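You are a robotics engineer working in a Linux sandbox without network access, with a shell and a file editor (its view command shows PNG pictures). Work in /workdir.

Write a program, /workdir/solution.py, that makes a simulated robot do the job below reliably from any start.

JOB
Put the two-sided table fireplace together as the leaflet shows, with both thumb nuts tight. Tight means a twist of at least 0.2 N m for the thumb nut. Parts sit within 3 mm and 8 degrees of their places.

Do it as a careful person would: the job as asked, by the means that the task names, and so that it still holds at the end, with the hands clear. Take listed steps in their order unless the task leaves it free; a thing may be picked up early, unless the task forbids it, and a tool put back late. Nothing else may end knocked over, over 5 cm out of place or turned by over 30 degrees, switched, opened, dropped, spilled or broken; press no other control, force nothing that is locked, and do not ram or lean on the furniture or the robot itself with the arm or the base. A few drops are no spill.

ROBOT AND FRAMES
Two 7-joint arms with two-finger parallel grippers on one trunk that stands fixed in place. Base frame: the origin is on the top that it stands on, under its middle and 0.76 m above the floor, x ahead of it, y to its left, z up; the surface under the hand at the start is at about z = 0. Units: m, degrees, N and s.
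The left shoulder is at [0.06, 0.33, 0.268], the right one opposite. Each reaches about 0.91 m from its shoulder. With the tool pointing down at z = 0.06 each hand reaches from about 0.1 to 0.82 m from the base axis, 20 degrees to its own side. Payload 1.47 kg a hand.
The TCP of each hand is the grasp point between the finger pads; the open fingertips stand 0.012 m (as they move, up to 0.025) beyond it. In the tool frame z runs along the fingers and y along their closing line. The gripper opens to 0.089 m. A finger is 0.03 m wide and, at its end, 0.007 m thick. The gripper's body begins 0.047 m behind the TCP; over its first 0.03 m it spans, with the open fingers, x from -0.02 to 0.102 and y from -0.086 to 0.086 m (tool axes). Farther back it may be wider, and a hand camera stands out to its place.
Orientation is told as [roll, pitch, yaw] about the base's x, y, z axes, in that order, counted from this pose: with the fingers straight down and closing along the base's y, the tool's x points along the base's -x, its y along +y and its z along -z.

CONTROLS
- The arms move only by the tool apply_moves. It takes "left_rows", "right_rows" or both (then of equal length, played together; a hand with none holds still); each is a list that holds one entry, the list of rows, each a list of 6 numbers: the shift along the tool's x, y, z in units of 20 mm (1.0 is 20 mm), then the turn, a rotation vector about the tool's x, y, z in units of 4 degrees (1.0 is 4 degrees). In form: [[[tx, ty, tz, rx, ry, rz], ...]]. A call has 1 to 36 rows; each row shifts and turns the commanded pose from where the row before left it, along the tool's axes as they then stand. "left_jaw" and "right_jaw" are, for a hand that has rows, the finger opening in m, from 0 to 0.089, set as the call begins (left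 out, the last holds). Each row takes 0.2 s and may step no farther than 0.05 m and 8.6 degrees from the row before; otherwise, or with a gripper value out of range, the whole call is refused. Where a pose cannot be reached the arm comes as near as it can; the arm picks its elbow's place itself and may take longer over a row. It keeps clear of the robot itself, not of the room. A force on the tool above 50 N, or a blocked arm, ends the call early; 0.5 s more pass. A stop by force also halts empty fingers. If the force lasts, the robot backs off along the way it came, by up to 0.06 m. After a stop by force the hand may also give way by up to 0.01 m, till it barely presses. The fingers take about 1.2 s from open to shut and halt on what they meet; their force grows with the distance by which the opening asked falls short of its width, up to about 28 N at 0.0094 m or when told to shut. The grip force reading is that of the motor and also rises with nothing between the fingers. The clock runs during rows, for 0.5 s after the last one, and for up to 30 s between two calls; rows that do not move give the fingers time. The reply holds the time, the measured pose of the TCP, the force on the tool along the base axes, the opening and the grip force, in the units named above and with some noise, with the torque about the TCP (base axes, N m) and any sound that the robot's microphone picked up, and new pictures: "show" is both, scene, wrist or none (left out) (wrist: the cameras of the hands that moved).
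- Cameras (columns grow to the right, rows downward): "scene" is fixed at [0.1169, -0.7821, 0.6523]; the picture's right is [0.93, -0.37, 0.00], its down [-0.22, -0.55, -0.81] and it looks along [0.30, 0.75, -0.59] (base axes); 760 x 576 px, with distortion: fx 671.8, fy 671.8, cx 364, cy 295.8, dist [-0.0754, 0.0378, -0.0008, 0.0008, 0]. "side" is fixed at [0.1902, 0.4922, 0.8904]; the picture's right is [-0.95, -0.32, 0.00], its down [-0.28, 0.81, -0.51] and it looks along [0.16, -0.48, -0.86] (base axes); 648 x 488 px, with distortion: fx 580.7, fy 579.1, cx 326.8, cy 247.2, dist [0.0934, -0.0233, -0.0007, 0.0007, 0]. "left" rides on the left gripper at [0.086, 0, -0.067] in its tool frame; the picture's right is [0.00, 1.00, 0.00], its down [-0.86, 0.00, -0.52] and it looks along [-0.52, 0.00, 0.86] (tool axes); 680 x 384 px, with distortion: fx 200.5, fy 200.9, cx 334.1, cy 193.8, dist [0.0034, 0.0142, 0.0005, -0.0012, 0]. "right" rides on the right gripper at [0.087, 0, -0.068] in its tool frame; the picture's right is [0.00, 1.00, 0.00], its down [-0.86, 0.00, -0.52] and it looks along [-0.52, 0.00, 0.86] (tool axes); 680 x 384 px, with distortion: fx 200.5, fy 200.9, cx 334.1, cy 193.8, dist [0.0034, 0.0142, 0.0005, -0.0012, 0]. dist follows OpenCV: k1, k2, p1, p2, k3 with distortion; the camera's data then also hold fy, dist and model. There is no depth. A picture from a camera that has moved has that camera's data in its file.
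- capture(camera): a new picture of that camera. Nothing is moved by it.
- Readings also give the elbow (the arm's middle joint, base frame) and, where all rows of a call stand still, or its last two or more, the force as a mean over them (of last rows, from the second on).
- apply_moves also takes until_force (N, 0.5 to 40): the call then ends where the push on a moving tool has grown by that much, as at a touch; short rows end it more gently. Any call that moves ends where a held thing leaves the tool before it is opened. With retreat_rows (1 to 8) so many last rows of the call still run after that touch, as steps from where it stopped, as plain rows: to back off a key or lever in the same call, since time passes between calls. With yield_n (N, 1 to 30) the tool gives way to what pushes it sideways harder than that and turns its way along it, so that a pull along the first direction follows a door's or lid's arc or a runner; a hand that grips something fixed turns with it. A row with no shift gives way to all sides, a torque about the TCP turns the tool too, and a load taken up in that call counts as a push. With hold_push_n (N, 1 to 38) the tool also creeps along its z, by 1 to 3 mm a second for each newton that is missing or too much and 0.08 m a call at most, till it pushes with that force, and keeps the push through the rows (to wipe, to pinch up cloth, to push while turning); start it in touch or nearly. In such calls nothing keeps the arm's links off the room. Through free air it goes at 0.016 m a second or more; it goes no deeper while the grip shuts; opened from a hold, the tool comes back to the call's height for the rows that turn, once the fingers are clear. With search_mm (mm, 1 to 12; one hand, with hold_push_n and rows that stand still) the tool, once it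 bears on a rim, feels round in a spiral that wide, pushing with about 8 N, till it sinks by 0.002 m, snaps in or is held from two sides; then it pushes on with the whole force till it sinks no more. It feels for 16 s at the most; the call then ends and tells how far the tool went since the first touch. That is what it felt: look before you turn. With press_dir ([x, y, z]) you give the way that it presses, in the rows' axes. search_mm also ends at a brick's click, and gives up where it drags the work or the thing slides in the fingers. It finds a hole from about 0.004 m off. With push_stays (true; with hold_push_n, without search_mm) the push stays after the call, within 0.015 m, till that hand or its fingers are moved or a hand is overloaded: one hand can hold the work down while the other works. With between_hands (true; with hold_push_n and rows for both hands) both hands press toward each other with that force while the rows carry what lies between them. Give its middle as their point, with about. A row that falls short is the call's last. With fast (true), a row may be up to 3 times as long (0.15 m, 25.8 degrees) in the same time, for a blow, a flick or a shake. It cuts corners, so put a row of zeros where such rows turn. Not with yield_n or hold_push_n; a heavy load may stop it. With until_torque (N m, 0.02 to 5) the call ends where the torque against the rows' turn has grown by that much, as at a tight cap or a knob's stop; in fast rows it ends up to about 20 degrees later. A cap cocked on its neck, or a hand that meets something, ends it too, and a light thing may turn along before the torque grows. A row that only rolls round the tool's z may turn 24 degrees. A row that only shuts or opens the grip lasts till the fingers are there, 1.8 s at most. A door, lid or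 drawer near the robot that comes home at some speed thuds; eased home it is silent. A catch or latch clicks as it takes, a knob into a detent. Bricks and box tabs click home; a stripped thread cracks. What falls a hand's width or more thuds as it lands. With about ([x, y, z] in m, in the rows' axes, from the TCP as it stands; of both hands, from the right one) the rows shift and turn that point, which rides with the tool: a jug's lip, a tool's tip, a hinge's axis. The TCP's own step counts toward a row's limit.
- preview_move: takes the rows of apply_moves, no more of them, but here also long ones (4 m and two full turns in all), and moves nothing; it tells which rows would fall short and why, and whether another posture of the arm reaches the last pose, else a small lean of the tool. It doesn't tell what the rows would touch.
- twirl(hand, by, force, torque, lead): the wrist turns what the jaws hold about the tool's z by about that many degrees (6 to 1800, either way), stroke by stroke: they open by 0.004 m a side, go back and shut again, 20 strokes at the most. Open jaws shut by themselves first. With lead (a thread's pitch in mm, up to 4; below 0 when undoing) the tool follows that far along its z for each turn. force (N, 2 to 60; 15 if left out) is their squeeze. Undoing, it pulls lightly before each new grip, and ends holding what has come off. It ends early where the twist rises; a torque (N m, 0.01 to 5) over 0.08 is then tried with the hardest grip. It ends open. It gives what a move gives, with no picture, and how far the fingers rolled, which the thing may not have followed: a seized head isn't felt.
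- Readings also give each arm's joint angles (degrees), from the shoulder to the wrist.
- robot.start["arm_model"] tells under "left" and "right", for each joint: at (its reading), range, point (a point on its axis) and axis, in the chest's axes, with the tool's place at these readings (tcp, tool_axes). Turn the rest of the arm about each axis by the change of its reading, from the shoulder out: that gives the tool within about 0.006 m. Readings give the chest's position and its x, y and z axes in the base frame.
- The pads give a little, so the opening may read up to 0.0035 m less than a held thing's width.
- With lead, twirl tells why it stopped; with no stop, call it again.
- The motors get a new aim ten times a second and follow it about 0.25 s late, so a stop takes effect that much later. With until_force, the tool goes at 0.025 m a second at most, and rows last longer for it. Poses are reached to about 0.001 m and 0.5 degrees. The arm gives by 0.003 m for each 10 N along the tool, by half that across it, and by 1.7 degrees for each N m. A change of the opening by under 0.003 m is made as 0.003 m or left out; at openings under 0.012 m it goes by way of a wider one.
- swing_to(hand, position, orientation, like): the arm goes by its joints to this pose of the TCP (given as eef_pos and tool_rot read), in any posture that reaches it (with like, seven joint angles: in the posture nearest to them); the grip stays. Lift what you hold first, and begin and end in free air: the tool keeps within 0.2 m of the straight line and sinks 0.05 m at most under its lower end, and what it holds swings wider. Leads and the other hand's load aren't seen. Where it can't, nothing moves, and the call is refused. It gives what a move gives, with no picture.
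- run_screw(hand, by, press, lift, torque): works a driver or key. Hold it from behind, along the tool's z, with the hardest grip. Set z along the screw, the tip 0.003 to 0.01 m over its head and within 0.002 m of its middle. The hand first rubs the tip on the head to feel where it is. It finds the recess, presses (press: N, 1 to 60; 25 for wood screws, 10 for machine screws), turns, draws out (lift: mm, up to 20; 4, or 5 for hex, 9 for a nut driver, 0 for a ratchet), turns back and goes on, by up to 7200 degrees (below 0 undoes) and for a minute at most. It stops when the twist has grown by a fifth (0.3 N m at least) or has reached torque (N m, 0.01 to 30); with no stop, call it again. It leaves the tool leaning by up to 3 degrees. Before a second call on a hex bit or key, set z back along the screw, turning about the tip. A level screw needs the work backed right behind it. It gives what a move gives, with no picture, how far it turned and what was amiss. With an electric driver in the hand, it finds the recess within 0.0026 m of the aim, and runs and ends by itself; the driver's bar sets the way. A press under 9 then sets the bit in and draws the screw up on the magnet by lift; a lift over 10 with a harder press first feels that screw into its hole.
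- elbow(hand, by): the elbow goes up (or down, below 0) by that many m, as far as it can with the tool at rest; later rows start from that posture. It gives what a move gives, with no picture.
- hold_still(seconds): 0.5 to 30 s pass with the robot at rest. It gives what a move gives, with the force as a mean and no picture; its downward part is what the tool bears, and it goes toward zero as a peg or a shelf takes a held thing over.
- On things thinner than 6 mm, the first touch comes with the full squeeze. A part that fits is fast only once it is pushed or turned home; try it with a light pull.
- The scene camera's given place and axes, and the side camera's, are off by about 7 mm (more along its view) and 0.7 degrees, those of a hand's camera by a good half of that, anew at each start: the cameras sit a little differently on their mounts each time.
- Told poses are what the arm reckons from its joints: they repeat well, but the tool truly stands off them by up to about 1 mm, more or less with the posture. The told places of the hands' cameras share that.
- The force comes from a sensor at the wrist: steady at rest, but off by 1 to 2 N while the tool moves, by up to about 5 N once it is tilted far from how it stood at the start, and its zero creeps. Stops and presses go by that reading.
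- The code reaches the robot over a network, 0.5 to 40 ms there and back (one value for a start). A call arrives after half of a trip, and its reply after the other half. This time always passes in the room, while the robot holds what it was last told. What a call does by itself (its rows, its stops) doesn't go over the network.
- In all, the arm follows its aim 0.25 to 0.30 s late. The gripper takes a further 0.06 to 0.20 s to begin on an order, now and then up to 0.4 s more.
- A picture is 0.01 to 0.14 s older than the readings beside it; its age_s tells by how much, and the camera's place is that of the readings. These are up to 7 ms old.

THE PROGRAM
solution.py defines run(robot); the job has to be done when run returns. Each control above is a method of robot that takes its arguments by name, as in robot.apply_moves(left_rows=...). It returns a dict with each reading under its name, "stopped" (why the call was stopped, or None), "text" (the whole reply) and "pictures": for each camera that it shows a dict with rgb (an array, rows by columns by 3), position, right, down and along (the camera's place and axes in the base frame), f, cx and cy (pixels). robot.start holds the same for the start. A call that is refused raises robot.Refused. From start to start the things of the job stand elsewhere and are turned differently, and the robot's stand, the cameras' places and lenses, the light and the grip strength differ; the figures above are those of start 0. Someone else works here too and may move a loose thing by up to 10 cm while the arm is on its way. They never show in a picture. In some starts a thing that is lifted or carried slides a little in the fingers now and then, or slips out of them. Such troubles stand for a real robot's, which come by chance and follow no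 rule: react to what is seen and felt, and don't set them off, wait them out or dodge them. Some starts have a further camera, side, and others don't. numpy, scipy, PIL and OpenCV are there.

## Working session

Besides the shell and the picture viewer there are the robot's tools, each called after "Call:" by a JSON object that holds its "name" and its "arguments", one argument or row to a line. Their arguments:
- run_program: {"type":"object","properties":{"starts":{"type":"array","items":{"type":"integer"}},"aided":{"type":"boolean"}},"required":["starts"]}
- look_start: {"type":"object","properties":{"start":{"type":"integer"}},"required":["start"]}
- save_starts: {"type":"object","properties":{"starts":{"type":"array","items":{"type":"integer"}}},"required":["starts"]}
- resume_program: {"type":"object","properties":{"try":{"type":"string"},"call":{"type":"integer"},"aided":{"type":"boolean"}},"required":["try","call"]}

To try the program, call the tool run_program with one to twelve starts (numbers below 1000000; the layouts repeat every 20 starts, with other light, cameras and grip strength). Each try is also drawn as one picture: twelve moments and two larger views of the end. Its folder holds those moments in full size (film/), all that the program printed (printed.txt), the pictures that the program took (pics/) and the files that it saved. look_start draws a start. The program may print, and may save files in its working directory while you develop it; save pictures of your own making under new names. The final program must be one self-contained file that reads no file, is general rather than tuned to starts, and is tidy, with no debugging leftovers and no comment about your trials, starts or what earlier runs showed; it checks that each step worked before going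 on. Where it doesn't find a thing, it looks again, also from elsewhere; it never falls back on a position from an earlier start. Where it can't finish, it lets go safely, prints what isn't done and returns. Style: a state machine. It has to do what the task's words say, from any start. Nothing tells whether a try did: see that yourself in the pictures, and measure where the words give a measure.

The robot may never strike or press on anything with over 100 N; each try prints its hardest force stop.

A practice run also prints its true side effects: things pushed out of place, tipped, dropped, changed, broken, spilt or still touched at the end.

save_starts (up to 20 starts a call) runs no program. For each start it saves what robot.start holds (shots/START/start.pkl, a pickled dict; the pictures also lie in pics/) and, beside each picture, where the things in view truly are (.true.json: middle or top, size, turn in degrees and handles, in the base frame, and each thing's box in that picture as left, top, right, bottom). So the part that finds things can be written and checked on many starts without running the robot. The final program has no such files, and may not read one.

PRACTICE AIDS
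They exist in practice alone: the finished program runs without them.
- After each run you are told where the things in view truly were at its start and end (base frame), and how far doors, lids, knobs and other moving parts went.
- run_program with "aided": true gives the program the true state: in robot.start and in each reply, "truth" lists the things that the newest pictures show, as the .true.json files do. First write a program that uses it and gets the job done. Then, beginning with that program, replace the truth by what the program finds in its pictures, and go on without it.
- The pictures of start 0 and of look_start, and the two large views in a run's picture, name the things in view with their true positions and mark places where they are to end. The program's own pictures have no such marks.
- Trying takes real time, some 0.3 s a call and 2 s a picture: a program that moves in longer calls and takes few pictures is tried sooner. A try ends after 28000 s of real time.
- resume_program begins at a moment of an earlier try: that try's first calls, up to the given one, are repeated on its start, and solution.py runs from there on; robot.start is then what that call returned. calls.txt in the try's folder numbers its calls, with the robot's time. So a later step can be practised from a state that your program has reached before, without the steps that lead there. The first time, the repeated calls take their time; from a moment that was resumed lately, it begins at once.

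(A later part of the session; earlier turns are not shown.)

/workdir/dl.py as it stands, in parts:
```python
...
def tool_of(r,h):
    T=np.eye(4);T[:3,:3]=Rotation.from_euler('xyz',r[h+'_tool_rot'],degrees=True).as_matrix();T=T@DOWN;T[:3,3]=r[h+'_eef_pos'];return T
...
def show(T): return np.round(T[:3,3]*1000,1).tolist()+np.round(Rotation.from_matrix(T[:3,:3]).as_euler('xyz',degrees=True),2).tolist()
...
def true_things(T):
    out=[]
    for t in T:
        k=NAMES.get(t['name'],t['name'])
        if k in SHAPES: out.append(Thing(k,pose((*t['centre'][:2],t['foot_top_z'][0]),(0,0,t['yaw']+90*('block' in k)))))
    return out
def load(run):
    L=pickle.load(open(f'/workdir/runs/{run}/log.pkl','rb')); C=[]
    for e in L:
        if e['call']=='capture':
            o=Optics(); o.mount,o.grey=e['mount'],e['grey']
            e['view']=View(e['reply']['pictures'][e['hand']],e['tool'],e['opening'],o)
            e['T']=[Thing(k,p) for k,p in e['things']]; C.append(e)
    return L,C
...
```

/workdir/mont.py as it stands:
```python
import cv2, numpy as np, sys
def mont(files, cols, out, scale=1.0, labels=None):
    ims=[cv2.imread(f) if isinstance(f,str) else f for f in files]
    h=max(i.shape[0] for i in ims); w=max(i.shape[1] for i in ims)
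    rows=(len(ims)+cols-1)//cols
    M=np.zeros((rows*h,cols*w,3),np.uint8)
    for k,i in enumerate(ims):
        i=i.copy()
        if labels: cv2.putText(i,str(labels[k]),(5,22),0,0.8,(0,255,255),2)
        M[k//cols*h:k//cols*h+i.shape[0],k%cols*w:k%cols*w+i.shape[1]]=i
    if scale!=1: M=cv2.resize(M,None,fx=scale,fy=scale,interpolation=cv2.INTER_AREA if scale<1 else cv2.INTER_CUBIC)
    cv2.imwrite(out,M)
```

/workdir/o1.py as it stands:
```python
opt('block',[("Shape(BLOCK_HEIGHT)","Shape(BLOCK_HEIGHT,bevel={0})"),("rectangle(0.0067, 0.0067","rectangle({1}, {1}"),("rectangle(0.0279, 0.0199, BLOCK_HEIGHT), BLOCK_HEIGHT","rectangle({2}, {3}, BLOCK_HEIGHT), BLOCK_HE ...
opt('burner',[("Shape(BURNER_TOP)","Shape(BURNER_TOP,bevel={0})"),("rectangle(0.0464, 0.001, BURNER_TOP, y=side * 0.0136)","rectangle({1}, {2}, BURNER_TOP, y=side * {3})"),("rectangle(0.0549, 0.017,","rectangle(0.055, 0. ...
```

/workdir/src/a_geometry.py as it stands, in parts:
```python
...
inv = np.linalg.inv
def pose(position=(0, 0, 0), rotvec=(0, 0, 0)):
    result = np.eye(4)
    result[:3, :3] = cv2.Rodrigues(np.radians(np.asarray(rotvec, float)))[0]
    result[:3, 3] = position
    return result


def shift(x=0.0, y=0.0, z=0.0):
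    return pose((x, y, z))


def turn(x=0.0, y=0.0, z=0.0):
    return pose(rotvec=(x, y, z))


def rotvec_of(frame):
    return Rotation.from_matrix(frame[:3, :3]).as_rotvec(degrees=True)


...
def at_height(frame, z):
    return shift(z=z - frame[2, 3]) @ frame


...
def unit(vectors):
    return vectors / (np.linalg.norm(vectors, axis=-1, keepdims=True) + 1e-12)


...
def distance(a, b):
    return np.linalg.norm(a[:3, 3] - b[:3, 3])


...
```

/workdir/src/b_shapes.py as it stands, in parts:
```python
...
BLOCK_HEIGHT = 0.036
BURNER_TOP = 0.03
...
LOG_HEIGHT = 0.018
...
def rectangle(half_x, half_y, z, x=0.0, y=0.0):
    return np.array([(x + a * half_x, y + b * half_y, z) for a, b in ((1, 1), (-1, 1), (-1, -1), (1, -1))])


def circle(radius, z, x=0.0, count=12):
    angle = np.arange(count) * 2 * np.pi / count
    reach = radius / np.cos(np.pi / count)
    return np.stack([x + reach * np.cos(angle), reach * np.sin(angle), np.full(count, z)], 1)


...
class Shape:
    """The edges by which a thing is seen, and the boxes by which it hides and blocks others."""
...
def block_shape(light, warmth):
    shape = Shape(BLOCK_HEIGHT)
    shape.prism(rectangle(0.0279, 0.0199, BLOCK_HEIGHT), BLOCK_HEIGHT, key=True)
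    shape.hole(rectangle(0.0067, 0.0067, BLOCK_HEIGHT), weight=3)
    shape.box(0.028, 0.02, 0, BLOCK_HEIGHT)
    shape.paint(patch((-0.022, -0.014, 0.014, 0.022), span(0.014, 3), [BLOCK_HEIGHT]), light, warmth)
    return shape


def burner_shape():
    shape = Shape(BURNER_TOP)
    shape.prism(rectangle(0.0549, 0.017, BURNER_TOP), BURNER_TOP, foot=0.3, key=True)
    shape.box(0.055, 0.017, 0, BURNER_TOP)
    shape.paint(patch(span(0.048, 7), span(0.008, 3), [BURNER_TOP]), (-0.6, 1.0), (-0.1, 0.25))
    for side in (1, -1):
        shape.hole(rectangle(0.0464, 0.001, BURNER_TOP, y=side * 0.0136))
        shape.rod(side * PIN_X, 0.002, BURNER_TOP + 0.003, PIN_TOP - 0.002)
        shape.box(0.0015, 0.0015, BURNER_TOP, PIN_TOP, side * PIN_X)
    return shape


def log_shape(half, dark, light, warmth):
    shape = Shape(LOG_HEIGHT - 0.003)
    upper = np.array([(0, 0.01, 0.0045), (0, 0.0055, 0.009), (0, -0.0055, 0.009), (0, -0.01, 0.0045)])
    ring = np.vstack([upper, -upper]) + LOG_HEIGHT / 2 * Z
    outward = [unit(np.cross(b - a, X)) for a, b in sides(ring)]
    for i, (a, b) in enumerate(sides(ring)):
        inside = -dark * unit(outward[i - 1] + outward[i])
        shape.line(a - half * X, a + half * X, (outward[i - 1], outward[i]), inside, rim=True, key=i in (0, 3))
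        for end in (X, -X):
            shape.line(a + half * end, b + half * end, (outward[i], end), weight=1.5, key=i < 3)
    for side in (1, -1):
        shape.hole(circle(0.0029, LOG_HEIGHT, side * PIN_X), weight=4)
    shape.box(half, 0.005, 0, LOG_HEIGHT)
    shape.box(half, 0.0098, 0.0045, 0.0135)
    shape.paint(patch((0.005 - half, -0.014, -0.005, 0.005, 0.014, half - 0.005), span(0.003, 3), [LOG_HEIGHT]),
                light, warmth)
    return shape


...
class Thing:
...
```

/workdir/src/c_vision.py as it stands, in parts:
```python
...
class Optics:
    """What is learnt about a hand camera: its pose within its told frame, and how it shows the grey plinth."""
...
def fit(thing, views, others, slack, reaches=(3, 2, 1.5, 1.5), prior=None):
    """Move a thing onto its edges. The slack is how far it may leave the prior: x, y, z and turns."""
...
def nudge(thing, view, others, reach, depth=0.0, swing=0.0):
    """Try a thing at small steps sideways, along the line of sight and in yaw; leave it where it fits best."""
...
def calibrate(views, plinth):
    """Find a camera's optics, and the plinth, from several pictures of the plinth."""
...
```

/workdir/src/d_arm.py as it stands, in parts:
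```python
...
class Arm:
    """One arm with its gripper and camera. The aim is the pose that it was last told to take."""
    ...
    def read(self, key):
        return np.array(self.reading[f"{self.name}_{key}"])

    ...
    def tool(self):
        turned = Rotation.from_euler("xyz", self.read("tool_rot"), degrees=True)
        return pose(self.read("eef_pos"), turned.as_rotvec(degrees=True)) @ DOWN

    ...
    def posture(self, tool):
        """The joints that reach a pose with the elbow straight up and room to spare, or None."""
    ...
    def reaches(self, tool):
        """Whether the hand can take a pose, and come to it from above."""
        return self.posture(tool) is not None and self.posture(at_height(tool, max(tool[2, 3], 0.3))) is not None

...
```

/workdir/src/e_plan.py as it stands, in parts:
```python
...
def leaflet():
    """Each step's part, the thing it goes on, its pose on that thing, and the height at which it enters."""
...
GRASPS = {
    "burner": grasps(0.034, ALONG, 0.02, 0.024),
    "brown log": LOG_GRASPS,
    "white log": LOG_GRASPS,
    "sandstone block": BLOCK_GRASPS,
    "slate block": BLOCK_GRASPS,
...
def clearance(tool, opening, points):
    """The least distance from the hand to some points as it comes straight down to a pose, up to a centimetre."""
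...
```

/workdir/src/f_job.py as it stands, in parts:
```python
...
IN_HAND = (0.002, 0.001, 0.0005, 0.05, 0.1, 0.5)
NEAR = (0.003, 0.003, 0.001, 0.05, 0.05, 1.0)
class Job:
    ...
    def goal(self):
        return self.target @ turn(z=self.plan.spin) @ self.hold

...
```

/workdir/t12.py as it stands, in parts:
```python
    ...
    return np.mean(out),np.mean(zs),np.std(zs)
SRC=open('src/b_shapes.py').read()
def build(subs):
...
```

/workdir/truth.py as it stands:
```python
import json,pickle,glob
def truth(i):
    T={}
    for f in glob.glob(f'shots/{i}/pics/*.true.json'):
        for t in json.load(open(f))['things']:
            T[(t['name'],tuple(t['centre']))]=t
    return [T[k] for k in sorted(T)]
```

```bash
cd /workdir && python3 -c "
from truth import truth
seen=set()
for t in truth(0):
    if t['name'] not in seen: seen.add(t['name']); print({k:v for k,v in t.items() if k not in ('box',)})
"; cat runs/008_start10/printed.txt; cat runs/008_start3/printed.txt; cat runs/007_start0/printed.txt
```

```text
{'name': 'brown log', 'centre': [0.516, 0.233, 0.014], 'size': [0.1, 0.02, 0.018], 'yaw': -92.0, 'tilt': 0, 'foot_top_z': [0.005, 0.023]}
{'name': 'burner', 'centre': [0.458, 0.233, 0.035], 'size': [0.11, 0.034, 0.06], 'yaw': -88.0, 'tilt': 0, 'foot_top_z': [0.005, 0.065]}
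{'name': 'fireplace hood', 'centre': [0.387, -0.349, 0.029], 'size': [0.244, 0.094, 0.048], 'yaw': -1.0, 'tilt': 0, 'foot_top_z': [0.005, 0.053]}
{'name': 'fireplace plinth', 'centre': [0.42, -0.035, 0.078], 'size': [0.26, 0.12, 0.155], 'yaw': -90.0, 'tilt': 0, 'foot_top_z': [0.0, 0.155]}
{'name': 'glass pane', 'centre': [0.464, -0.253, 0.066], 'size': [0.14, 0.006, 0.121], 'yaw': -1.0, 'tilt': 2, 'foot_top_z': [0.005, 0.126]}
{'name': 'kettle lid', 'centre': [0.534, 0.446, 0.215], 'handles': [[0.55, 0.442, 0.238]], 'moves': 'turns', 'axis': [-0.26, -0.97, 0.0], 'pivot': [0.478, 0.461, 0.215], 'now': -0.0, 'shut_open': [0.0, 82.0]}
{'name': 'sandstone block', 'centre': [0.26, 0.281, 0.023], 'size': [0.04, 0.056, 0.036], 'yaw': -2.0, 'tilt': 0, 'foot_top_z': [0.005, 0.041]}
{'name': 'slate block', 'centre': [0.26, 0.185, 0.023], 'size': [0.04, 0.056, 0.036], 'yaw': 0.0, 'tilt': 0, 'foot_top_z': [0.005, 0.041]}
{'name': 'thumb nut', 'centre': [0.29, -0.259, 0.013], 'size': [0.026, 0.026, 0.016], 'yaw': 3.0, 'tilt': 0, 'foot_top_z': [0.005, 0.021]}
{'name': 'white log', 'centre': [0.294, -0.213, 0.014], 'size': [0.076, 0.02, 0.018], 'yaw': -1.0, 'tilt': 0, 'foot_top_z': [0.005, 0.023]}
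[24]burner l [1.1, 0.1, 13.9] S 4s [-0.4, 0.9, -1.6] F[0.2, -0.1, -1.7] stopped in row 2 (left hand): it sank and bears again, or is held from two sides; the commanded pose is now the measured one {} [0.1, 0.6, -1.5] centre [-0.7, 0.3] play [1.2, 1.1] z -1.6
[61]brown log l [-1.2, 0.8, 30.8] S 9s [0.4, -2.5, 1.6] F[-0.6, 0.2, 1.2] stopped in row 2 (left hand): it sank and bears again, or is held from two sides; the commanded pose is now the measured one {} [0.5, -2.6, 1.4] centre [0.9, 0.7] play [2.8, 2.3] z 1.2
[96]white log r [0.6, -1.4, 12.2] S 10s [-2.0, 1.7, 0.8] F[0.1, 0.2, 0.9] stopped in row 2 (right hand): it sank and bears again, or is held from two sides; the commanded pose is now the measured one {} [-2.0, 2.1, 0.8] centre [1.2, -0.5] play [1.8, 2.8] z 0.5
[133]sandstone l [0.7, 0.8, 105.4] S 9s [-1.3, 0.4, 27.9] F[-2.9, -0.3, -0.5] None {} [-1.5, -0.4, 26.0]........ centre [-0.4, 0.1] play [1.2, 1.1] z -0.2
[194]sandstone l [-1.2, -0.5, -0.4] centre [-0.9, -0.4] play [1.1, 1.2] z -0.4
[226]slate blo l [0.9, -1.2, 70.3] S 10s [-1.1, 0.3, 0.1] F[-0.2, -0.7, -0.9] stopped in row 2 (left hand): it sank and bears again, or is held from two sides; the commanded pose is now the measured one {} [-0.8, -0.2, 0.3] centre [-1.3, -0.1] play [1.1, 1.2] z 0.1
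[261]slate blo l [0.2, 0.3, 70.7] S 9s [0.3, -0.3, 2.0] F[0.1, -0.7, 3.7] None {} [-0.6, -0.2, 1.8] centre [-0.5, 0.6] play [0.1, 0.8] z 2.3
[296]sandstone l [-0.4, -0.7, 32.6] S 6s [-0.7, -0.4, -0.0] F[0.1, -0.4, -1.1] stopped in row 2 (left hand): it sank and bears again, or is held from two sides; the commanded pose is now the measured one {} [-0.4, -0.6, 0.1] centre [-0.9, 0.0] play [1.1, 0.6] z -0.1
[331]sandstone l [1.8, 0.2, 33.1] S 7s [-0.5, -1.0, -1.0] F[-0.2, -0.5, 0.9] stopped in row 2 (left hand): it sank and bears again, or is held from two sides; the commanded pose is now the measured one {} [-0.3, -1.2, -1.0] centre [-0.8, 0.8] play [1.3, 1.0] z -0.7
[367]glass pan r [-0.7, 0.2, 14.5] S 5s [1.8, -1.0, -1.9] F[0.2, -0.3, -1.4] stopped in row 2 (right hand): it sank and bears again, or is held from two sides; the commanded pose is now the measured one {} [2.1, -0.6, -1.8] centre [-1.1, 1.8] play [1.8, 1.6] z -1.5
[404]glass pan r [1.7, -1.4, 16.4] S 17s [-2.3, -1.3, 10.5] F[1.8, -1.7, 1.9] None {} [-2.9, 0.2, 10.8]........................
Traceback (most recent call last):
  File "solution.py", line 1173, in drive
    state=state()
  File "solution.py", line 1192, in insert
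    else: print(line); raise Trouble('no')
                       ^^^^^^^^^^^^^^^^^^^
<run_path>.Trouble: no

[23]burner l [1.0, -0.3, 1.2] centre [0.7, -0.5] play [0.7, 1.0] z 1.0
[57]brown log l [-1.1, 0.9, 0.9] centre [-0.2, 0.9] play [1.6, 2.2] z 1.2
[89]white log r [0.1, -1.1, 16.5] S 18s [-0.1, 0.9, 4.6] F[0.1, -0.6, 5.3] None {} [0.0, 0.8, 4.7] centre [1.1, 0.1] play [2.3, 2.8] z 4.7
[126]sandstone l [1.4, -0.0, 87.8] S 10s [0.2, -1.6, 9.6] F[-0.6, -0.8, -1.1] None {} [0.2, -1.9, 7.1]... centre [0.2, 0.2] play [-0.0, -0.0] z 4.0
[172]sandstone l [-0.8, -0.3, -0.4] centre [-0.7, 0.8] play [1.0, 1.0] z -0.1
[204]slate blo l [0.6, -1.2, 68.6] S 9s [-0.5, 0.3, -0.7] F[-0.3, 0.0, -1.8] stopped in row 2 (left hand): it sank and bears again, or is held from two sides; the commanded pose is now the measured one {} [-0.7, -0.2, -0.4] centre [-1.1, 0.3] play [1.2, 1.2] z -0.6
[239]slate blo l [-0.6, 0.9, 68.4] S 9s [-1.0, -0.6, -0.8] F[0.0, -0.7, 2.3] None {} [-2.1, -0.5, -0.7] centre [-1.8, 1.0] play [0.1, 0.8] z -0.4
[274]sandstone l [-0.8, -1.0, 31.7] S 5s [-1.5, -0.7, -0.8] F[0.0, -0.1, -0.4] stopped in row 2 (left hand): it sank and bears again, or is held from two sides; the commanded pose is now the measured one {} [-1.5, -0.7, -0.8] centre [-1.1, 0.3] play [1.0, 1.0] z -0.6
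[309]f.aim, z), **options)
    ~~~~~~~~~^^^^^^^^^^^^^^^^^^^^^^^^^^^^^^^^^^^
  File "solution.py", line 794, in move
    self.arrived(self.send(goals, **options))
    ~~~~~~~~~~~~^^^^^^^^^^^^^^^^^^^^^^^^^^^^^
  File "solution.py", line 763, in arrived
    raise Trouble(f"the {self.name} hand did not get where it was sent ({stopped})")
<run_path>.Trouble: the left hand did not get where it was sent (stopped in row 1 (left hand): the held thing left the tool; the commanded pose is now the measured one)

-- call 23 step 0
burner left w 0.034 F [0.1 1.1 1.5] dz -0.7 z 4.2
 held [-0.3, -0.1, 1.8, 0.0, -0.0, -0.3] wt -2.0
  in [ 0.3  0.1 -1.1] True [0.3, 0.0, -0.3]
  walls [[-0.2, 0.0, -1.2, 0.7], [0.5, -0.6, -0.5, 0.7]]
-- call 54 step 1
brown log left w 0.02 F [-0.4 -0.1  0.6] dz 0.5 z 5.9
 held [0.7, -0.2, -0.4, -0.0, 0.0, 0.1] wt -0.1
  in [ 0.4 -0.7  1.2] True [0.0, -0.2, 1.3]
  walls [[1.2, -0.8, -0.9, 1.1], [0.7, -0.3, -0.9, 0.6]]
-- call 83 step 2
white log right w 0.02 F [-0.1  0.2  0.3] dz -0.1 z 6.3
 held [1.2, 0.1, 0.3, 0.0, 0.1, -0.1] wt 0.1
  in [0.3 0.4 3.8] True [0.0, -0.3, 1.1]
  walls [[2.1, -0.2, -0.2, -0.5], [0.3, -0.4, -1.8, 0.4]]
-- call 113 step 3
sandstone block left w 0.04 F [ 0.3  0.1 -0.2] dz 0.5 z 4.8
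 held [0.0, 0.1, 0.0, 0.0, 0.1, -0.1] wt -1.9
  in [ 0.2 -0.  -0.2] True [0.0, 0.1, 0.1]
  walls [[0.4, -0.3, -0.8, 0.7], [0.4, -0.8, -0.6, 1.4]]
-- call 143 step 4
sandstone block left w 0.04 F [-0.2  0.2  0.7] dz -0.2 z 5.0
 held [-0.7, 0.4, -0.2, -0.0, 0.1, 0.1] wt -1.4
  in [ 0.4  0.2 -0.6] True [0.0, -0.1, 0.1]
  walls [[0.5, -0.7, -0.6, 0.5], [1.0, -1.1, -0.1, 0.4]]
-- call 171 step 5
slate block left w 0.04 F [ 0.8  0.1 -0.2] dz -0.7 z 4.7
 held [0.6, -0.1, 0.6, 0.0, 0.0, -0.3] wt -2.1
  in [-0.5  0.2 -0.3] True [-0.4, -0.1, 0.1]
  walls [[-0.5, -0.3, -1.5, 1.2], [0.7, -1.9, -0.5, 0.8]]
-- call 199 step 6
slate block left w 0.04 F [ 0.4 -0.3 -0.2] dz -0.2 z 4.5
 held [0.1, -0.1, 0.2, -0.0, 0.1, 0.2] wt -1.4
  in [ 0.2 -0.1 68.3] True [-0.2, -0.1, 0.1]
  in [ 0.9 -0.3 69. ] True [-0.3, 0.0, 0.0]
  in [-0.   0.8 68.3] True [0.1, 0.0, 0.4]
  in [-0.4  0.8 67.9] True [-0.5, 0.0, 0.2]
  in [-1.  -0.4 -0.8] True [-0.2, 0.3, -0.2]
  walls [[-0.8, -0.4, -1.6, 0.0], [0.8, -0.9, -0.3, 0.4]]
-- call 239 step 7
sandstone block left w 0.056 F [-0.1  0.2  0.1] dz 0.8 z 4.9
 held [0.3, 1.6, -1.0, 0.0, -0.0, 0.1] wt -1.7
  in [ 0.4  0.6 31.5] True [-0.4, 1.1, 0.3]
  in [ 1.2  0.4 32. ] True [0.0, -0.3, 0.1]
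  in [ 0.7  1.  -1.1] True [-0.2, 0.1, -0.2]
  walls [[-0.7, -0.4, -2.0, 2.1], [0.3, -0.1, -0.8, -0.2]]
-- call 273 step 8
sandstone block right w 0.04 F [ 0.2  0.3 -0.4] dz -0.0 z 6.3
 held [2.5, 0.7, -0.6, -0.0, -0.1, 0.1] wt -1.6
  in [-0.9  0.2 19.5] True [-2.0, -0.5, -0.1]
  in [-0.6  0.6 19.1] True [-3.1, 0.1, -0.5]
  in [-0.7  0.7 20.9] True [-3.1, 0.2, -0.5]
  in [-0.8  0.6 -0.4] True [-0.3, 0.1, -0.3]
  walls [[-0.7, 0.1, -1.9, 0.1], [-0.9, -1.8, -1.0, 0.3]]
-- call 312 step 9
glass pane right w 0.0072 F [ 0.1 -1.8 -0.5] dz -0.1 z 5.3
 held [-1.1, -0.3, 0.5, -0.0, -0.0, -0.1] wt -2.5
  in [-0.1  0.1 14.7] True [0.5, 0.1, 0.0]
  in [ 0.9 -0.  -1.3] True [0.2, 0.0, 0.0]
  walls [[0.6, -0.8, -1.5, 1.0], [1.4, -0.4, 0.6, 0.7]]
-- call 343 step 10
glass pane right w 0.0064 F [-0.8 -0.9  1. ] dz -0.2 z 5.3
 held [-1.2, -0.4, 0.4, -0.0, -0.0, -0.1] wt -2.1
  in [-0.2  0.4 12.9] True [-0.1, 0.2, -0.3]
  in [ 0.8 -0.2 12.3] True [0.0, -0.3, -0.1]
  in [ 0.4  1.  12.7] True [0.1, -0.1, 0.2]
  in [-0.5  1.6 12.8] True [-0.1, 0.2, -0.1]
  in [-1.  -0.1 12.8] True [-0.1, 0.0, -0.3]
  in [-0.5 -1.  12.4] True [-0.1, 0.1, -0.2]
  in [ 0.3 -1.  -3.4] True [0.6, 0.1, -0.2]
  walls [[-0.9, -0.4, -0.9, -0.4], [1.4, -0.2, -0.4, 0.2]]
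-- call 389 step 11
hood right w 0.036 F [1.1 0.1 0. ] dz -0.4 z 6.2
 held [1.3, -0.1, 0.3, 0.1, -0.0, -0.0] wt -3.1
  in [0.4 0.3 0.4] True [0.1, 0.1, 0.8]
  walls [[1.0, -0.5, -1.1, 0.5], [1.2, -0.5, -0.8, 0.3]]
-- call 417 step 12
thumb nut right w 0.026 F [-0.2  0.4  0. ] dz 0.1 z 6.5
 held [-1.0, -1.0, 0.1, -0.0, 0.0, -0.0] wt -0.4
  in [0.1 0.1 6.5] True [0.0, -0.2, 0.6]
t: 675.5 left_eef_pos: [0.3466, 0.4942, 0.4202] left_tool_rot: [0.1, 0.0, 90.0] left_ft_force: [0.1, 0.3, -0.3] left_mean force: [0.17, 0.24, -0.32] left_moment: [-0.04, 0.02, 0.0] left_grip_width: 0.0636 left_grasp_force: 0.0 left_joint angles: [-31.2, -25.4, 1.0, 109.6, 0.3, 95.9, -120.2] left_elb [0.  0.  2.4]
t: 737.7 left_eef_pos: [0.3466, 0.4942, 0.4202] left_tool_rot: [0.1, 0.0, 90.0] left_ft_force: [0.2, 0.4, -0.2] left_mean force: [0.19, 0.32, -0.15] left_moment: [-0.06, 0.03, -0.01] left_grip_width: 0.0636 left_grasp_force: 0.1 left_joint angles: [-31.1, -25.4, 1.0, 109.6, 0.3, 95.9, -120.2] left_e [ 0.1 -0.2 -1. ]
t: 781.4 left_eef_pos: [0.3466, 0.4942, 0.4202] left_tool_rot: [0.1, 0.0, 90.0] left_ft_force: [0.0, 0.2, -0.3] left_mean force: [0.07, 0.28, -0.2] left_moment: [-0.03, 0.01, -0.01] left_grip_width: 0.0636 left_grasp_force: 0.1 left_joint angles: [-31.1, -25.4, 0.9, 109.6, 0.3, 95.9, -120.2] left_el [ 0.8 -0.8 -2.4]
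-- call 438 step 13
^^^^^^^^^^
  File "solution.py", line 797, in move
    self.arrived(self.send(goals, **options))
    ~~~~~~~~~~~~^^^^^^^^^^^^^^^^^^^^^^^^^^^^^
  File "solution.py", line 766, in arrived
    raise Trouble(f"the {self.name} hand did not get where it was sent ({stopped})")
<run_path>.Trouble: the right hand did not get where it was sent (stopped in row 5 (right hand): the force on the tool passed its limit at 101 N (the readings are from after the stop); the commanded pose is now the measured one)
```

View /workdir/v/m.png

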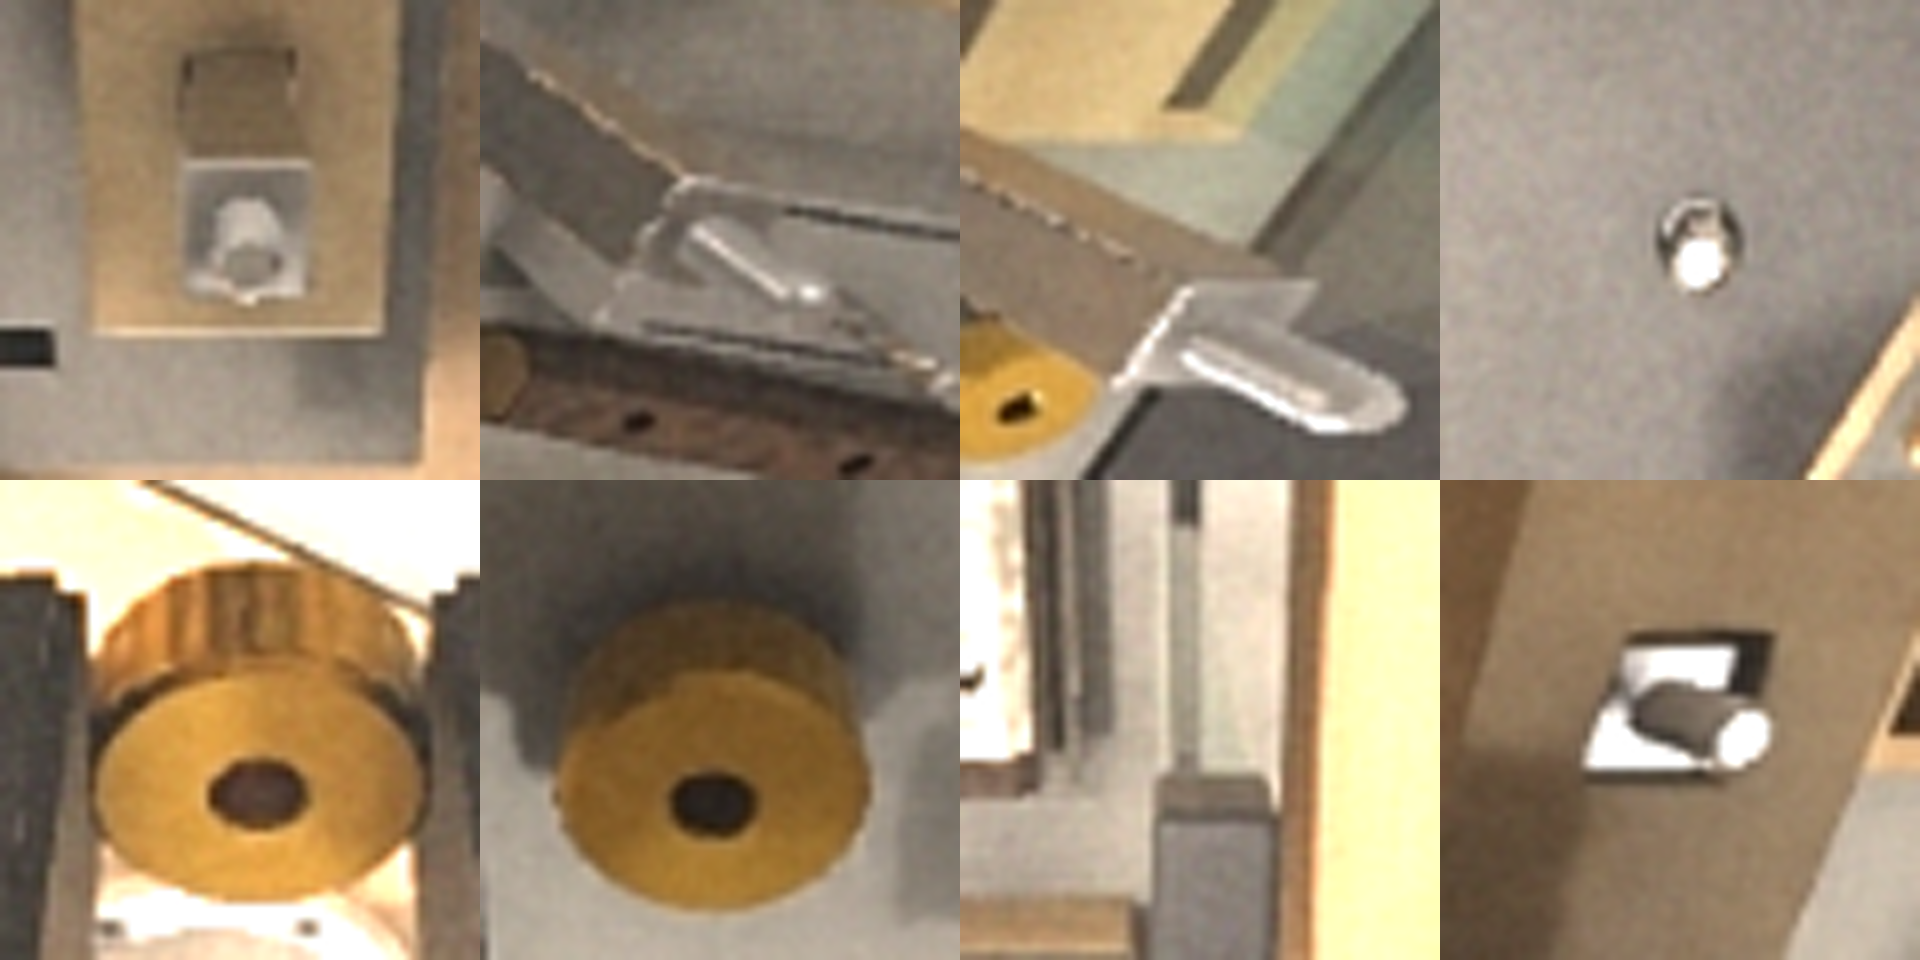

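```bash
cd /workdir && python3 - <<'E'
s=open('src/b_shapes.py').read()
def rep(a,b):
    global s
    assert a in s,a
    s=s.replace(a,b)
rep("Shape(LOG_HEIGHT - 0.003)","Shape(LOG_HEIGHT - 0.003, bevel=0.0008)")
rep("[(0, 0.01, 0.0045), (0, 0.0055, 0.009), (0, -0.0055, 0.009), (0, -0.01, 0.0045)]","[(0, 0.0101, 0.0042), (0, 0.0061, 0.009), (0, -0.0061, 0.009), (0, -0.0101, 0.0042)]")
rep("circle(0.0029,","circle(0.0031,")
rep("Shape(BLOCK_HEIGHT)","Shape(BLOCK_HEIGHT, bevel=0.0008)")
rep("rectangle(0.0279, 0.0199, BLOCK_HEIGHT)","rectangle(0.028, 0.02, BLOCK_HEIGHT)")
rep("Shape(BURNER_TOP)","Shape(BURNER_TOP, bevel=0.0006)")
rep("rectangle(0.0549, 0.017,","rectangle(0.055, 0.017,")
rep("PIN_X, 0.002,","PIN_X, 0.0025,")
open('src/b_shapes.py','w').write(s)
E
cat > t11.py <<'E'
# offline estimator harness
exec(open('dl.py').read())
RUNS=['008_start3','008_start10']
def cases(run,recal=True):
    L,C=load(run); out=[]; opt={}; P={}
    for h in('left','right'):
        E=[c for c in C if c['hand']==h][:3]; o=Optics()
        last=[c for c in C if c['hand']==h][-1]
        for c in C:
            if c['hand']==h: c['view'].optics=o
        if recal:
            pl=Thing('plinth',E[0]['T'][0].pose); calibrate([c['view'] for c in E],pl); P[h]=pl.pose
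        else: o.mount,o.grey=last['mount'],last['grey']
        print(run,h,show(o.mount),show(P[h]) if recal else '')
    for e in L:
        if e['call']=='truth':
            ap=[c for c in C if c['step']==e['step'] and c['state']=='approach']; ca=[c for c in C if c['step']==e['step'] and c['state']=='carry']
            g=[x for x in L if x['step']==e['step'] and x['state']=='grasp'][-1]
            out.append((run,e,ap,ca,tool_of(g['reply'],ap[0]['hand'])))
    return out
STEPS=leaflet()
def base_of(c,e):
    T=[Thing(t.kind,t.pose) for t in c['T']]; st=STEPS[e['step']]
    return T,next(t for t in T if t.kind==st.base),st
def held(kind,v,hold,slack=IN_HAND):
    part=Thing(kind,v.tool@inv(hold)); axes=np.abs(hold[:3,:3])
    nudge(part,v,(),.002); fit(part,[v],(),np.concatenate([axes@slack[:3],axes@slack[3:]])); return inv(part.pose)@v.tool
def err(e,goal):
    d=e['true']-goal[:3,3]; x=unit(goal[:3,0]*(1,1,0)); return np.array([d@x,d@np.cross(x,Z),d[2]])*1e3
def run_case(cs):
    run,e,ap,ca,gt=cs; kind=ca[0]['part']; res=[]
    T,base,st=base_of(ca[0],e); me=min([t for t in T if t.kind==kind],key=lambda t:np.linalg.norm((t.pose-gt)[:2,3]))
    me.pose=ca[0]['view'].tool@inv(ca[0]['hold'])
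    V=[c['view'] for c in ca]
    nudge(base,V[0],T,.004,swing=1); fit(base,V[:1],T,NEAR); b1=base.pose
    me.pose=V[1].tool@inv(ca[1]['hold']); fit(base,V,T,NEAR); b2=base.pose
    h=held(kind,V[1],held(kind,V[0],ca[0]['hold']))
    TA=ap[1]['T']; pa=min([t for t in TA if t.kind==kind],key=lambda t:np.linalg.norm((t.pose-gt)[:2,3])); pa=Thing(kind,pa.pose); O=[t for t in TA if distance(t.pose,pa.pose)>1e-6]
    fit(pa,[ap[0]['view']],O,NEAR[:2]+(.0002,)+NEAR[3:],prior=at_height(pa.pose,.005)); hk=inv(pa.pose)@gt
    hk2=h.copy(); d=hk[:3,3]-h[:3,3]; y=h[:3,1]; hk2[:3,3]+=d-y*(d@y)
    hf=held(kind,V[1],h,(.004,.001,.004,.05,5,.5))
    G=lambda b,h:b@st.place@turn(z=e['spin'])@h
    return kind,ca[0]['hand'],[err(e,g) for g in(e['goal'],G(b2,h),G(b1,h),G(b1,hk2),G(b1,hf))],rotvec_of(inv(h)@hf)[1]
if __name__=='__main__':
    for r in RUNS:
        for cs in cases(r):
            k,h,R,p=run_case(cs); print(k[:9].ljust(9),h[0],*[np.round(x,1) for x in R],round(p,1))
E
time python3 t11.py
```

```text
008_start3 left [0.7, -1.8, -3.0, 0.17, 0.26, -0.41] [418.0, -85.0, -0.0, -0.16, 0.03, -90.07]
008_start3 right [-1.6, 2.0, -2.9, 0.14, 0.65, -0.08] [417.8, -85.4, 0.0, -0.12, -0.04, -89.16]
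burner    l [ 0.7 -0.5  1. ] [ 0.7 -0.5  0.9] [ 0.5 -0.8  0.9] [ 0.4 -0.8  1.5] [ 0.7 -0.8  1.3] 1.9
brown log l [-0.2  0.9  1.2] [-0.1  0.3  2.7] [-0.2  0.2  2. ] [-0.3  0.2  0.5] [-0.2  0.2  2. ] -0.1
white log r [1.1 0.1 4.7] [1.1 0.1 4.5] [-0.2  0.1  3.1] [1.6 0.1 1.7] [-0.2  0.1  3.1] -0.3
sandstone l [0.2 0.2 4. ] [0.4 0.2 4.7] [0.3 0.1 4.5] [-0.4  0.1  4.1] [-0.   0.2  3.7] 2.3
sandstone l [-0.7  0.8 -0.1] [-0.4  0.8  0.6] [-0.4  0.8  0.7] [-0.   0.8  0.2] [-0.5  0.8  0.6] -0.6
slate blo l [-1.1  0.3 -0.6] [-0.7  0.3 -0.1] [-0.6  0.3 -0.1] [ 0.5  0.3 -0.2] [-0.6  0.2 -0.1] 0.0
slate blo l [-1.8  1.  -0.4] [-1.3  1.   0.2] [-1.5  1.   0.8] [-0.5  1.   0.6] [-1.5  1.   0.8] -0.0
sandstone l [-1.1  0.3 -0.6] [-0.6  0.3 -0. ] [-0.6  0.6  0.4] [ 0.4  0.6 -0.4] [-0.6  0.6  0.3] 0.0
008_start10 left [-2.7, -3.2, -3.1, 0.41, -0.15, -0.26] [420.5, 64.1, -0.0, 0.15, -0.15, -90.19]
008_start10 right [-0.1, -0.1, -7.1, 0.19, 0.15, -0.0] [419.0, 65.0, -0.0, 0.05, -0.06, -89.83]
burner    l [-0.7  0.3 -1.6] [-0.7  0.3 -1.5] [-1.   0.4 -1.5] [-0.9  0.4 -1.8] [-1.   0.4 -1.5] -0.1
brown log l [0.9 0.7 1.2] [0.8 1.  0.8] [0.5 0.8 2. ] [0.9 0.8 0.9] [0.5 0.8 2. ] -0.1
white log r [ 1.2 -0.5  0.5] [ 1.5 -0.6  0.9] [ 1.3 -0.5  1.3] [ 0.6 -0.6 -0.4] [ 1.3 -0.5  1.4] -0.3
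sandstone l [-0.4  0.1 -0.2] [-0.1  0.3  0.4] [-0.1 -0.1  0.1] [ 0.9 -0.1 -0.2] [-0.2 -0.1 -0.2] -0.3
sandstone l [-0.9 -0.4 -0.4] [-0.8 -0.4 -0.1] [-0.7 -0.7  0.1] [ 0.1 -0.7  0.2] [-0.8 -0.7 -0.1] -0.2
slate blo l [-1.3 -0.1  0.1] [-0.9  0.   0.5] [-0.9  0.2  0.7] [0.2 0.2 0.1] [-0.7  0.1  0.9] 0.3
slate blo l [-0.5  0.6  2.3] [-0.8  0.6  1.5] [-0.7  1.1  1.5] [-0.8  1.1  0.5] [-0.9  0.9  0.8] -0.5
sandstone l [-0.9  0.  -0.1] [-0.6  0.1  0.2] [-0.8 -0.   0.2] [ 0.3 -0.  -0.4] [-0.8  0.   0.1] 0.0
sandstone l [-0.8  0.8 -0.7] [-0.6  0.6 -0.1] [-0.7  0.4  0. ] [ 0.9  0.4 -0.1] [-0.9  0.3 -0.2] -0.6
glass pan r [-1.1  1.8 -1.5] [-1.1  1.8 -1.5] [-1.5  1.6 -1.2] [-1.1  1.6 -1.7] [-1.3  1.6 -0.5] -0.6
real	0m32.110s
user	0m31.212s
sys	0m1.535s
```

```bash
cd /workdir && cat > t13.py <<'E'
# after a force stop: is the robot's commanded pose the measured one, or on the nominal line?
exec(open('dl.py').read())
for run in ['007_start0','008_start10','008_start3']:
    L=pickle.load(open(f'runs/{run}/log.pkl','rb')); L=[e for e in L if e['call'] in('apply_moves','swing_to','twirl')]
    A=[];B=[]
    def play(T,rows):
        for r in rows: T=T@pose(np.array(r[:3])*.02,np.array(r[3:])*4)
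        return T
    for i in range(1,len(L)-2):
        e=L[i]
        if e['call']!='apply_moves' or not e['reply'].get('stopped') or 'until_force' not in e['args']: continue
        h='left' if 'left_rows' in e['args'] else 'right'; rows=np.array(e['args'][h+'_rows'][0])
        if abs(rows[0,2])<abs(rows[0,:2]).max(): continue
        n=L[i+1]
        if n['call']!='apply_moves' or h+'_rows' not in n['args'] or n['reply'].get('stopped'): continue
        r2=np.array(n['args'][h+'_rows'][0])
        if not r2.any(): continue
        before,at,after=(tool_of(x['reply'],h) for x in (L[i-1],e,n))
        d=lambda a,b: np.concatenate([(a[:3,3]-b[:3,3])[:2]*1e3,rotvec_of(a@inv(b))])
        A.append(d(after,play(at,r2))); B.append(d(at,before))
    A,B=np.array(A),np.array(B)
    print(run,len(A),'after-vs-stop',A.std(0),A.mean(0),'stop-vs-before',B.std(0),B.mean(0),'slope',(A*B).sum(0)/(B*B).sum(0))
L=pickle.load(open('runs/007_start0/log.pkl','rb'))
for e in L:
    if e['n']>=428 and e['n']<440 and e['call']!='capture': print(e['n'],e['call'],e['reply'].get('stopped'),e['reply']['right_eef_pos'],e['reply']['right_tool_rot'],e['reply']['right_joint angles'][6],e['reply']['right_moment'],e['reply']['right_grip_width'],[k for k in e['reply'] if not k.startswith(('left','right'))])
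print([e['reply']['text'][-400:] for e in L if e['call']=='twirl'][-1])
print([e['reply']['stopped'] for e in L if e['reply'].get('stopped')][:2])
E
python3 t13.py; time python3 t7.py
```

```text
007_start0 28 after-vs-stop [0.2  0.26 0.09 0.05 0.03] [ 0.06 -0.05 -0.02  0.01 -0.01] stop-vs-before [0.35 0.34 0.08 0.06 0.1 ] [-0.    0.14  0.02 -0.01  0.02] slope [-0.23 -0.22 -0.82 -0.55 -0.07]
008_start10 42 after-vs-stop [0.28 0.36 0.11 0.08 0.08] [-0.08 -0.04  0.05  0.03  0.03] stop-vs-before [0.42 0.49 0.1  0.1  0.06] [ 0.22  0.09 -0.04 -0.03 -0.02] slope [-0.28 -0.49 -0.53 -0.47 -0.36]
008_start3 11 after-vs-stop [0.13 0.23 0.05 0.08 0.07] [-0.02  0.15 -0.04  0.04 -0.03] stop-vs-before [0.28 0.18 0.04 0.07 0.08] [ 0.05 -0.08  0.02  0.07  0.  ] slope [-0.22 -0.79 -0.99  0.33 -0.58]
429 apply_moves None [0.4195, -0.1352, 0.1937] [-0.2, -0.1, -150.6] -1.4 [0.02, 0.04, 0.01] 0.026 ['stopped', 'text', 't', 'chest position', 'chest axes', 'pictures']
431 apply_moves None [0.4209, -0.1357, 0.1894] [-0.2, -0.1, -150.6] -1.5 [0.0, 0.07, 0.01] 0.026 ['stopped', 'text', 't', 'chest position', 'chest axes', 'pictures']
432 apply_moves stopped in row 3 (right hand): the force on the tool changed by as much as was asked; the commanded pose now lies on the row's line, as far along as the tool got [0.4202, -0.1357, 0.1859] [-0.2, -0.1, -150.6] -1.5 [0.02, 0.06, 0.01] 0.026 ['stopped', 'text', 't', 'chest position', 'chest axes', 'stopped in row 3 (right hand)', 'pictures']
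433 twirl None [0.4201, -0.1358, 0.1818] [0.4, 0.2, 49.3] 155.6 [0.11, 0.04, 0.0] 0.0388 ['stopped', 'text', 't', 'chest position', 'chest axes', 'fingers rolled', 'strokes', 'pictures']
434 twirl None [0.4202, -0.136, 0.1784] [-0.2, -0.6, 49.7] 154.9 [0.05, 0.04, 0.0] 0.0388 ['stopped', 'text', 't', 'chest position', 'chest axes', 'fingers rolled', 'strokes', 'pictures']
435 twirl the twist at the wrist rose to the torque asked for [0.4209, -0.1366, 0.177] [0.2, 0.2, -64.5] -88.4 [0.08, 0.07, 0.01] 0.0388 ['stopped', 'text', 't', 'chest position', 'chest axes', 'fingers rolled', 'strokes', 'pictures']
436 apply_moves None [0.4209, -0.1366, 0.1769] [0.2, 0.2, -64.5] -88.5 [0.06, 0.07, 0.0] 0.0336 ['stopped', 'text', 't', 'chest position', 'chest axes', 'pictures']
437 apply_moves None [0.4203, -0.1369, 0.207] [0.2, 0.2, -64.5] -88.6 [0.1, 0.05, 0.0] 0.0336 ['stopped', 'text', 't', 'chest position', 'chest axes', 'pictures']
438 apply_moves None [0.4199, -0.1362, 0.2431] [0.2, 0.2, -64.5] -88.6 [0.06, 0.08, 0.01] 0.0336 ['stopped', 'text', 't', 'chest position', 'chest axes', 'pictures']
439 swing_to None [0.3646, -0.2141, 0.2427] [0.0, 0.1, 175.2] 25.5 [0.06, 0.03, 0.0] 0.0336 ['stopped', 'text', 't', 'chest position', 'chest axes', 'pictures']
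ce: [0.43, -0.61, -0.28]
right_moment: [0.08, 0.07, 0.01]
right_grip_width: 0.0388
right_grasp_force: 0.0
right_joint angles: [21.5, -8.0, 6.4, 134.6, 1.3, 53.2, -88.4]
right_elbow: [0.0679, -0.3211, 0.5651]
chest position: [0.0, 0.0, 0.2679]
chest axes: [[1.0, 0.0, 0.0], [0.0, 1.0, 0.0], [0.0, 0.0, 1.0]]
fingers rolled: 206.0
strokes: 5
stopped: the twist at the wrist rose to the torque asked for
["stopped in row 8 (left hand): the force on the tool changed by as much as was asked; the commanded pose now lies on the row's line, as far along as the tool got", "stopped in row 4 (left hand): the force on the tool changed by as much as was asked; the commanded pose now lies on the row's line, as far along as the tool got"]
0 0.87/0.47 [ 0.42 -0.04] l2 l0 r0 l7t l3t l0 l0 l0 r3 r0 r0 r0 r0 NONE  15
1 0.84/0.53 [ 0.37 -0.09] l2 l0 l3 l3t l3t l0 l0 l0 l4t r1 r1 r0 r0 r2t  12
2 0.87/0.46 [ 0.37 -0.04] l3 l0 l3 l3t l4t l0 r3 l0 r4w r0 r0 r0 r0 l3  12
3 0.86/0.47 [ 0.42 -0.09] l2 l0 r1 l3t l3t l0 l0 l0 l0 r1 r1 r0 r0 r0  13
4 0.85/0.48 [ 0.37 -0.04] l3 l0 r1 l3t l3t l0 r3 l0 r3 r0 r0 r0 r0 l3  12
5 0.86/0.58 [ 0.42 -0.09] l0 l0 r1 l3t l3t l0 l0 l0 r3 r1 r1 r0 r0 r2t  12
6 0.86/0.33 [0.42 0.01] l0 l0 r0 l3t l3t l0 r3 l0 r7t r0 r0 r0 r0 r0  13
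7 0.86/0.48 [ 0.37 -0.04] l2 l0 r1 l3t l3t l0 l0 l0 r3 r0 r0 r0 r0 l3  13
8 0.83/0.47 [ 0.42 -0.09] l0 l0 r1 l3t l3t l0 l0 l0 l0 r1 r1 r0 r0 r2t  12
9 0.87/0.32 [ 0.37 -0.04] l2 l0 r1 l3t l3t l2 r3 l0 r3 r0 r0 r0 r0 l3  12
10 0.85/0.50 [0.42 0.07] l0 l1 r0 l3t l3t l0 l4t l0 l1w r0 r0 r0 r0 r0  13
11 0.81/0.43 [ 0.42 -0.09] l1 l0 NONE l3t l3t l0 l0 l0 l3 r1 r1 r0 r0 r2t  13
12 0.86/0.55 [ 0.42 -0.14] l2 l0 NONE l3t l3t l2t l0 l2t l0 r1 r1 r0 r0 r2t  12
13 0.86/0.50 [ 0.37 -0.04] l2 l0 r1 l3t l3t l2 r3 l0 r3 r0 r0 r0 r0 l3  12
14 0.86/0.49 [ 0.42 -0.04] l2 l0 r0 l3t l3t l0 l0 l0 r3 r0 r1 r0 r0 r0  13
15 0.88/0.49 [ 0.37 -0.04] l0 l0 r1 l3t l3t l2t r3 l0 r3 r0 r0 r0 r0 l3  13
16 0.86/0.50 [0.42 0.01] l2 l0 r0 l3t l3t l0 l0 l0 l1w r0 r0 r0 r0 r2t  14
17 0.88/0.55 [ 0.37 -0.04] l2 l0 r1 l3t l5t r3 l5t l0 r4w r0 r0 r0 r0 l3  12
18 0.86/0.56 [ 0.42 -0.09] l2 l0 r1 l3t l3t l0 l1 l0 l0 r1 r1 r0 r0 r2t  13
19 0.86/0.53 [ 0.37 -0.04] l2 l0 r1 l3t l3t l0 r3 l0 r3 r0 r0 r0 r0 l3  13
real	4m58.306s
user	4m57.080s
sys	0m1.040s
```

```bash
cd /workdir && cat > t8.py <<'E'
exec(open('dl.py').read())
from truth import truth
PL=pickle.load(open('v/plinths.pkl','rb'))
class R: pass
for s,kind in ((0,'thumb nut'),(11,'white log'),(12,'white log')):
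    R.start=pickle.load(open(f'shots/{s}/start.pkl','rb')); arms=[Arm(R,n) for n in('left','right')]
    TT=[t for t in true_things(truth(s)) if t.kind!='plinth']; P=Thing('plinth',PL[s])
    print(s,show(P.pose),[(t.kind[:7],show(t.pose)[:2],show(t.pose)[5]) for t in TT if t.pose[1,3]<P.pose[1,3]],len(TT))
    if kind=='thumb nut': continue
    racks=[Thing('rack',t.pose) for t in TT if t.kind=='glass pane']
    for part in [t for t in TT if t.kind==kind]:
        around=np.vstack([t.solid for t in TT+racks if t is not part])
        for g in GRASPS[kind]:
            tool=part.pose@g.take
            print([(a.posture(tool) is not None,a.reaches(tool)) for a in arms],round(clearance(tool,g.width+.008,around)*1e3,1),round(clearance(P.pose@shift(z=.069)@g.hold,g.width+.008,P.solid)*1e3,1))
E
python3 t8.py
```

```text
0 [420.0, -35.0, 0.0, 0.0, 0.0, -90.0] [('hood', [387.0, -349.0], -1.0), ('glass p', [464.0, -253.0], -1.0), ('glass p', [464.0, -211.0], -1.0), ('thumb n', [290.0, -259.0], 3.0), ('thumb n', [365.0, -213.0], -73.0), ('white l', [294.0, -213.0], -1.0)] 14
11 [420.0, -85.0, 0.0, 0.0, 0.0, -90.0] [('hood', [384.0, -442.0], -1.0), ('glass p', [462.0, -346.0], -1.0), ('glass p', [463.0, -304.0], -1.0), ('thumb n', [258.0, -353.0], 89.0), ('thumb n', [300.0, -343.0], -1.0), ('white l', [292.0, -305.0], -1.0)] 14
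[(True, False), (False, False)] 1.2 10.0
[(True, False), (False, False)] 8.2 10.0
[(True, False), (False, False)] 2.3 10.0
[(True, False), (False, False)] 4.4 10.0
[(True, False), (False, False)] 1.7 10.0
[(True, False), (False, False)] -13.9 10.0
12 [420.0, -135.0, 0.0, 0.0, 0.0, -90.0] [('hood', [390.0, -455.0], 0.0), ('glass p', [465.0, -357.0], 0.0), ('glass p', [465.0, -315.0], 0.0), ('thumb n', [262.0, -369.0], 90.0), ('thumb n', [332.0, -369.0], 90.0), ('white l', [295.0, -320.0], 0.0)] 14
[(True, False), (False, False)] 10.0 10.0
[(True, False), (False, False)] 10.0 10.0
[(False, False), (False, False)] 10.0 10.0
[(True, False), (False, False)] 10.0 10.0
[(True, False), (False, False)] 10.0 10.0
[(True, False), (True, True)] -14.8 10.0
```

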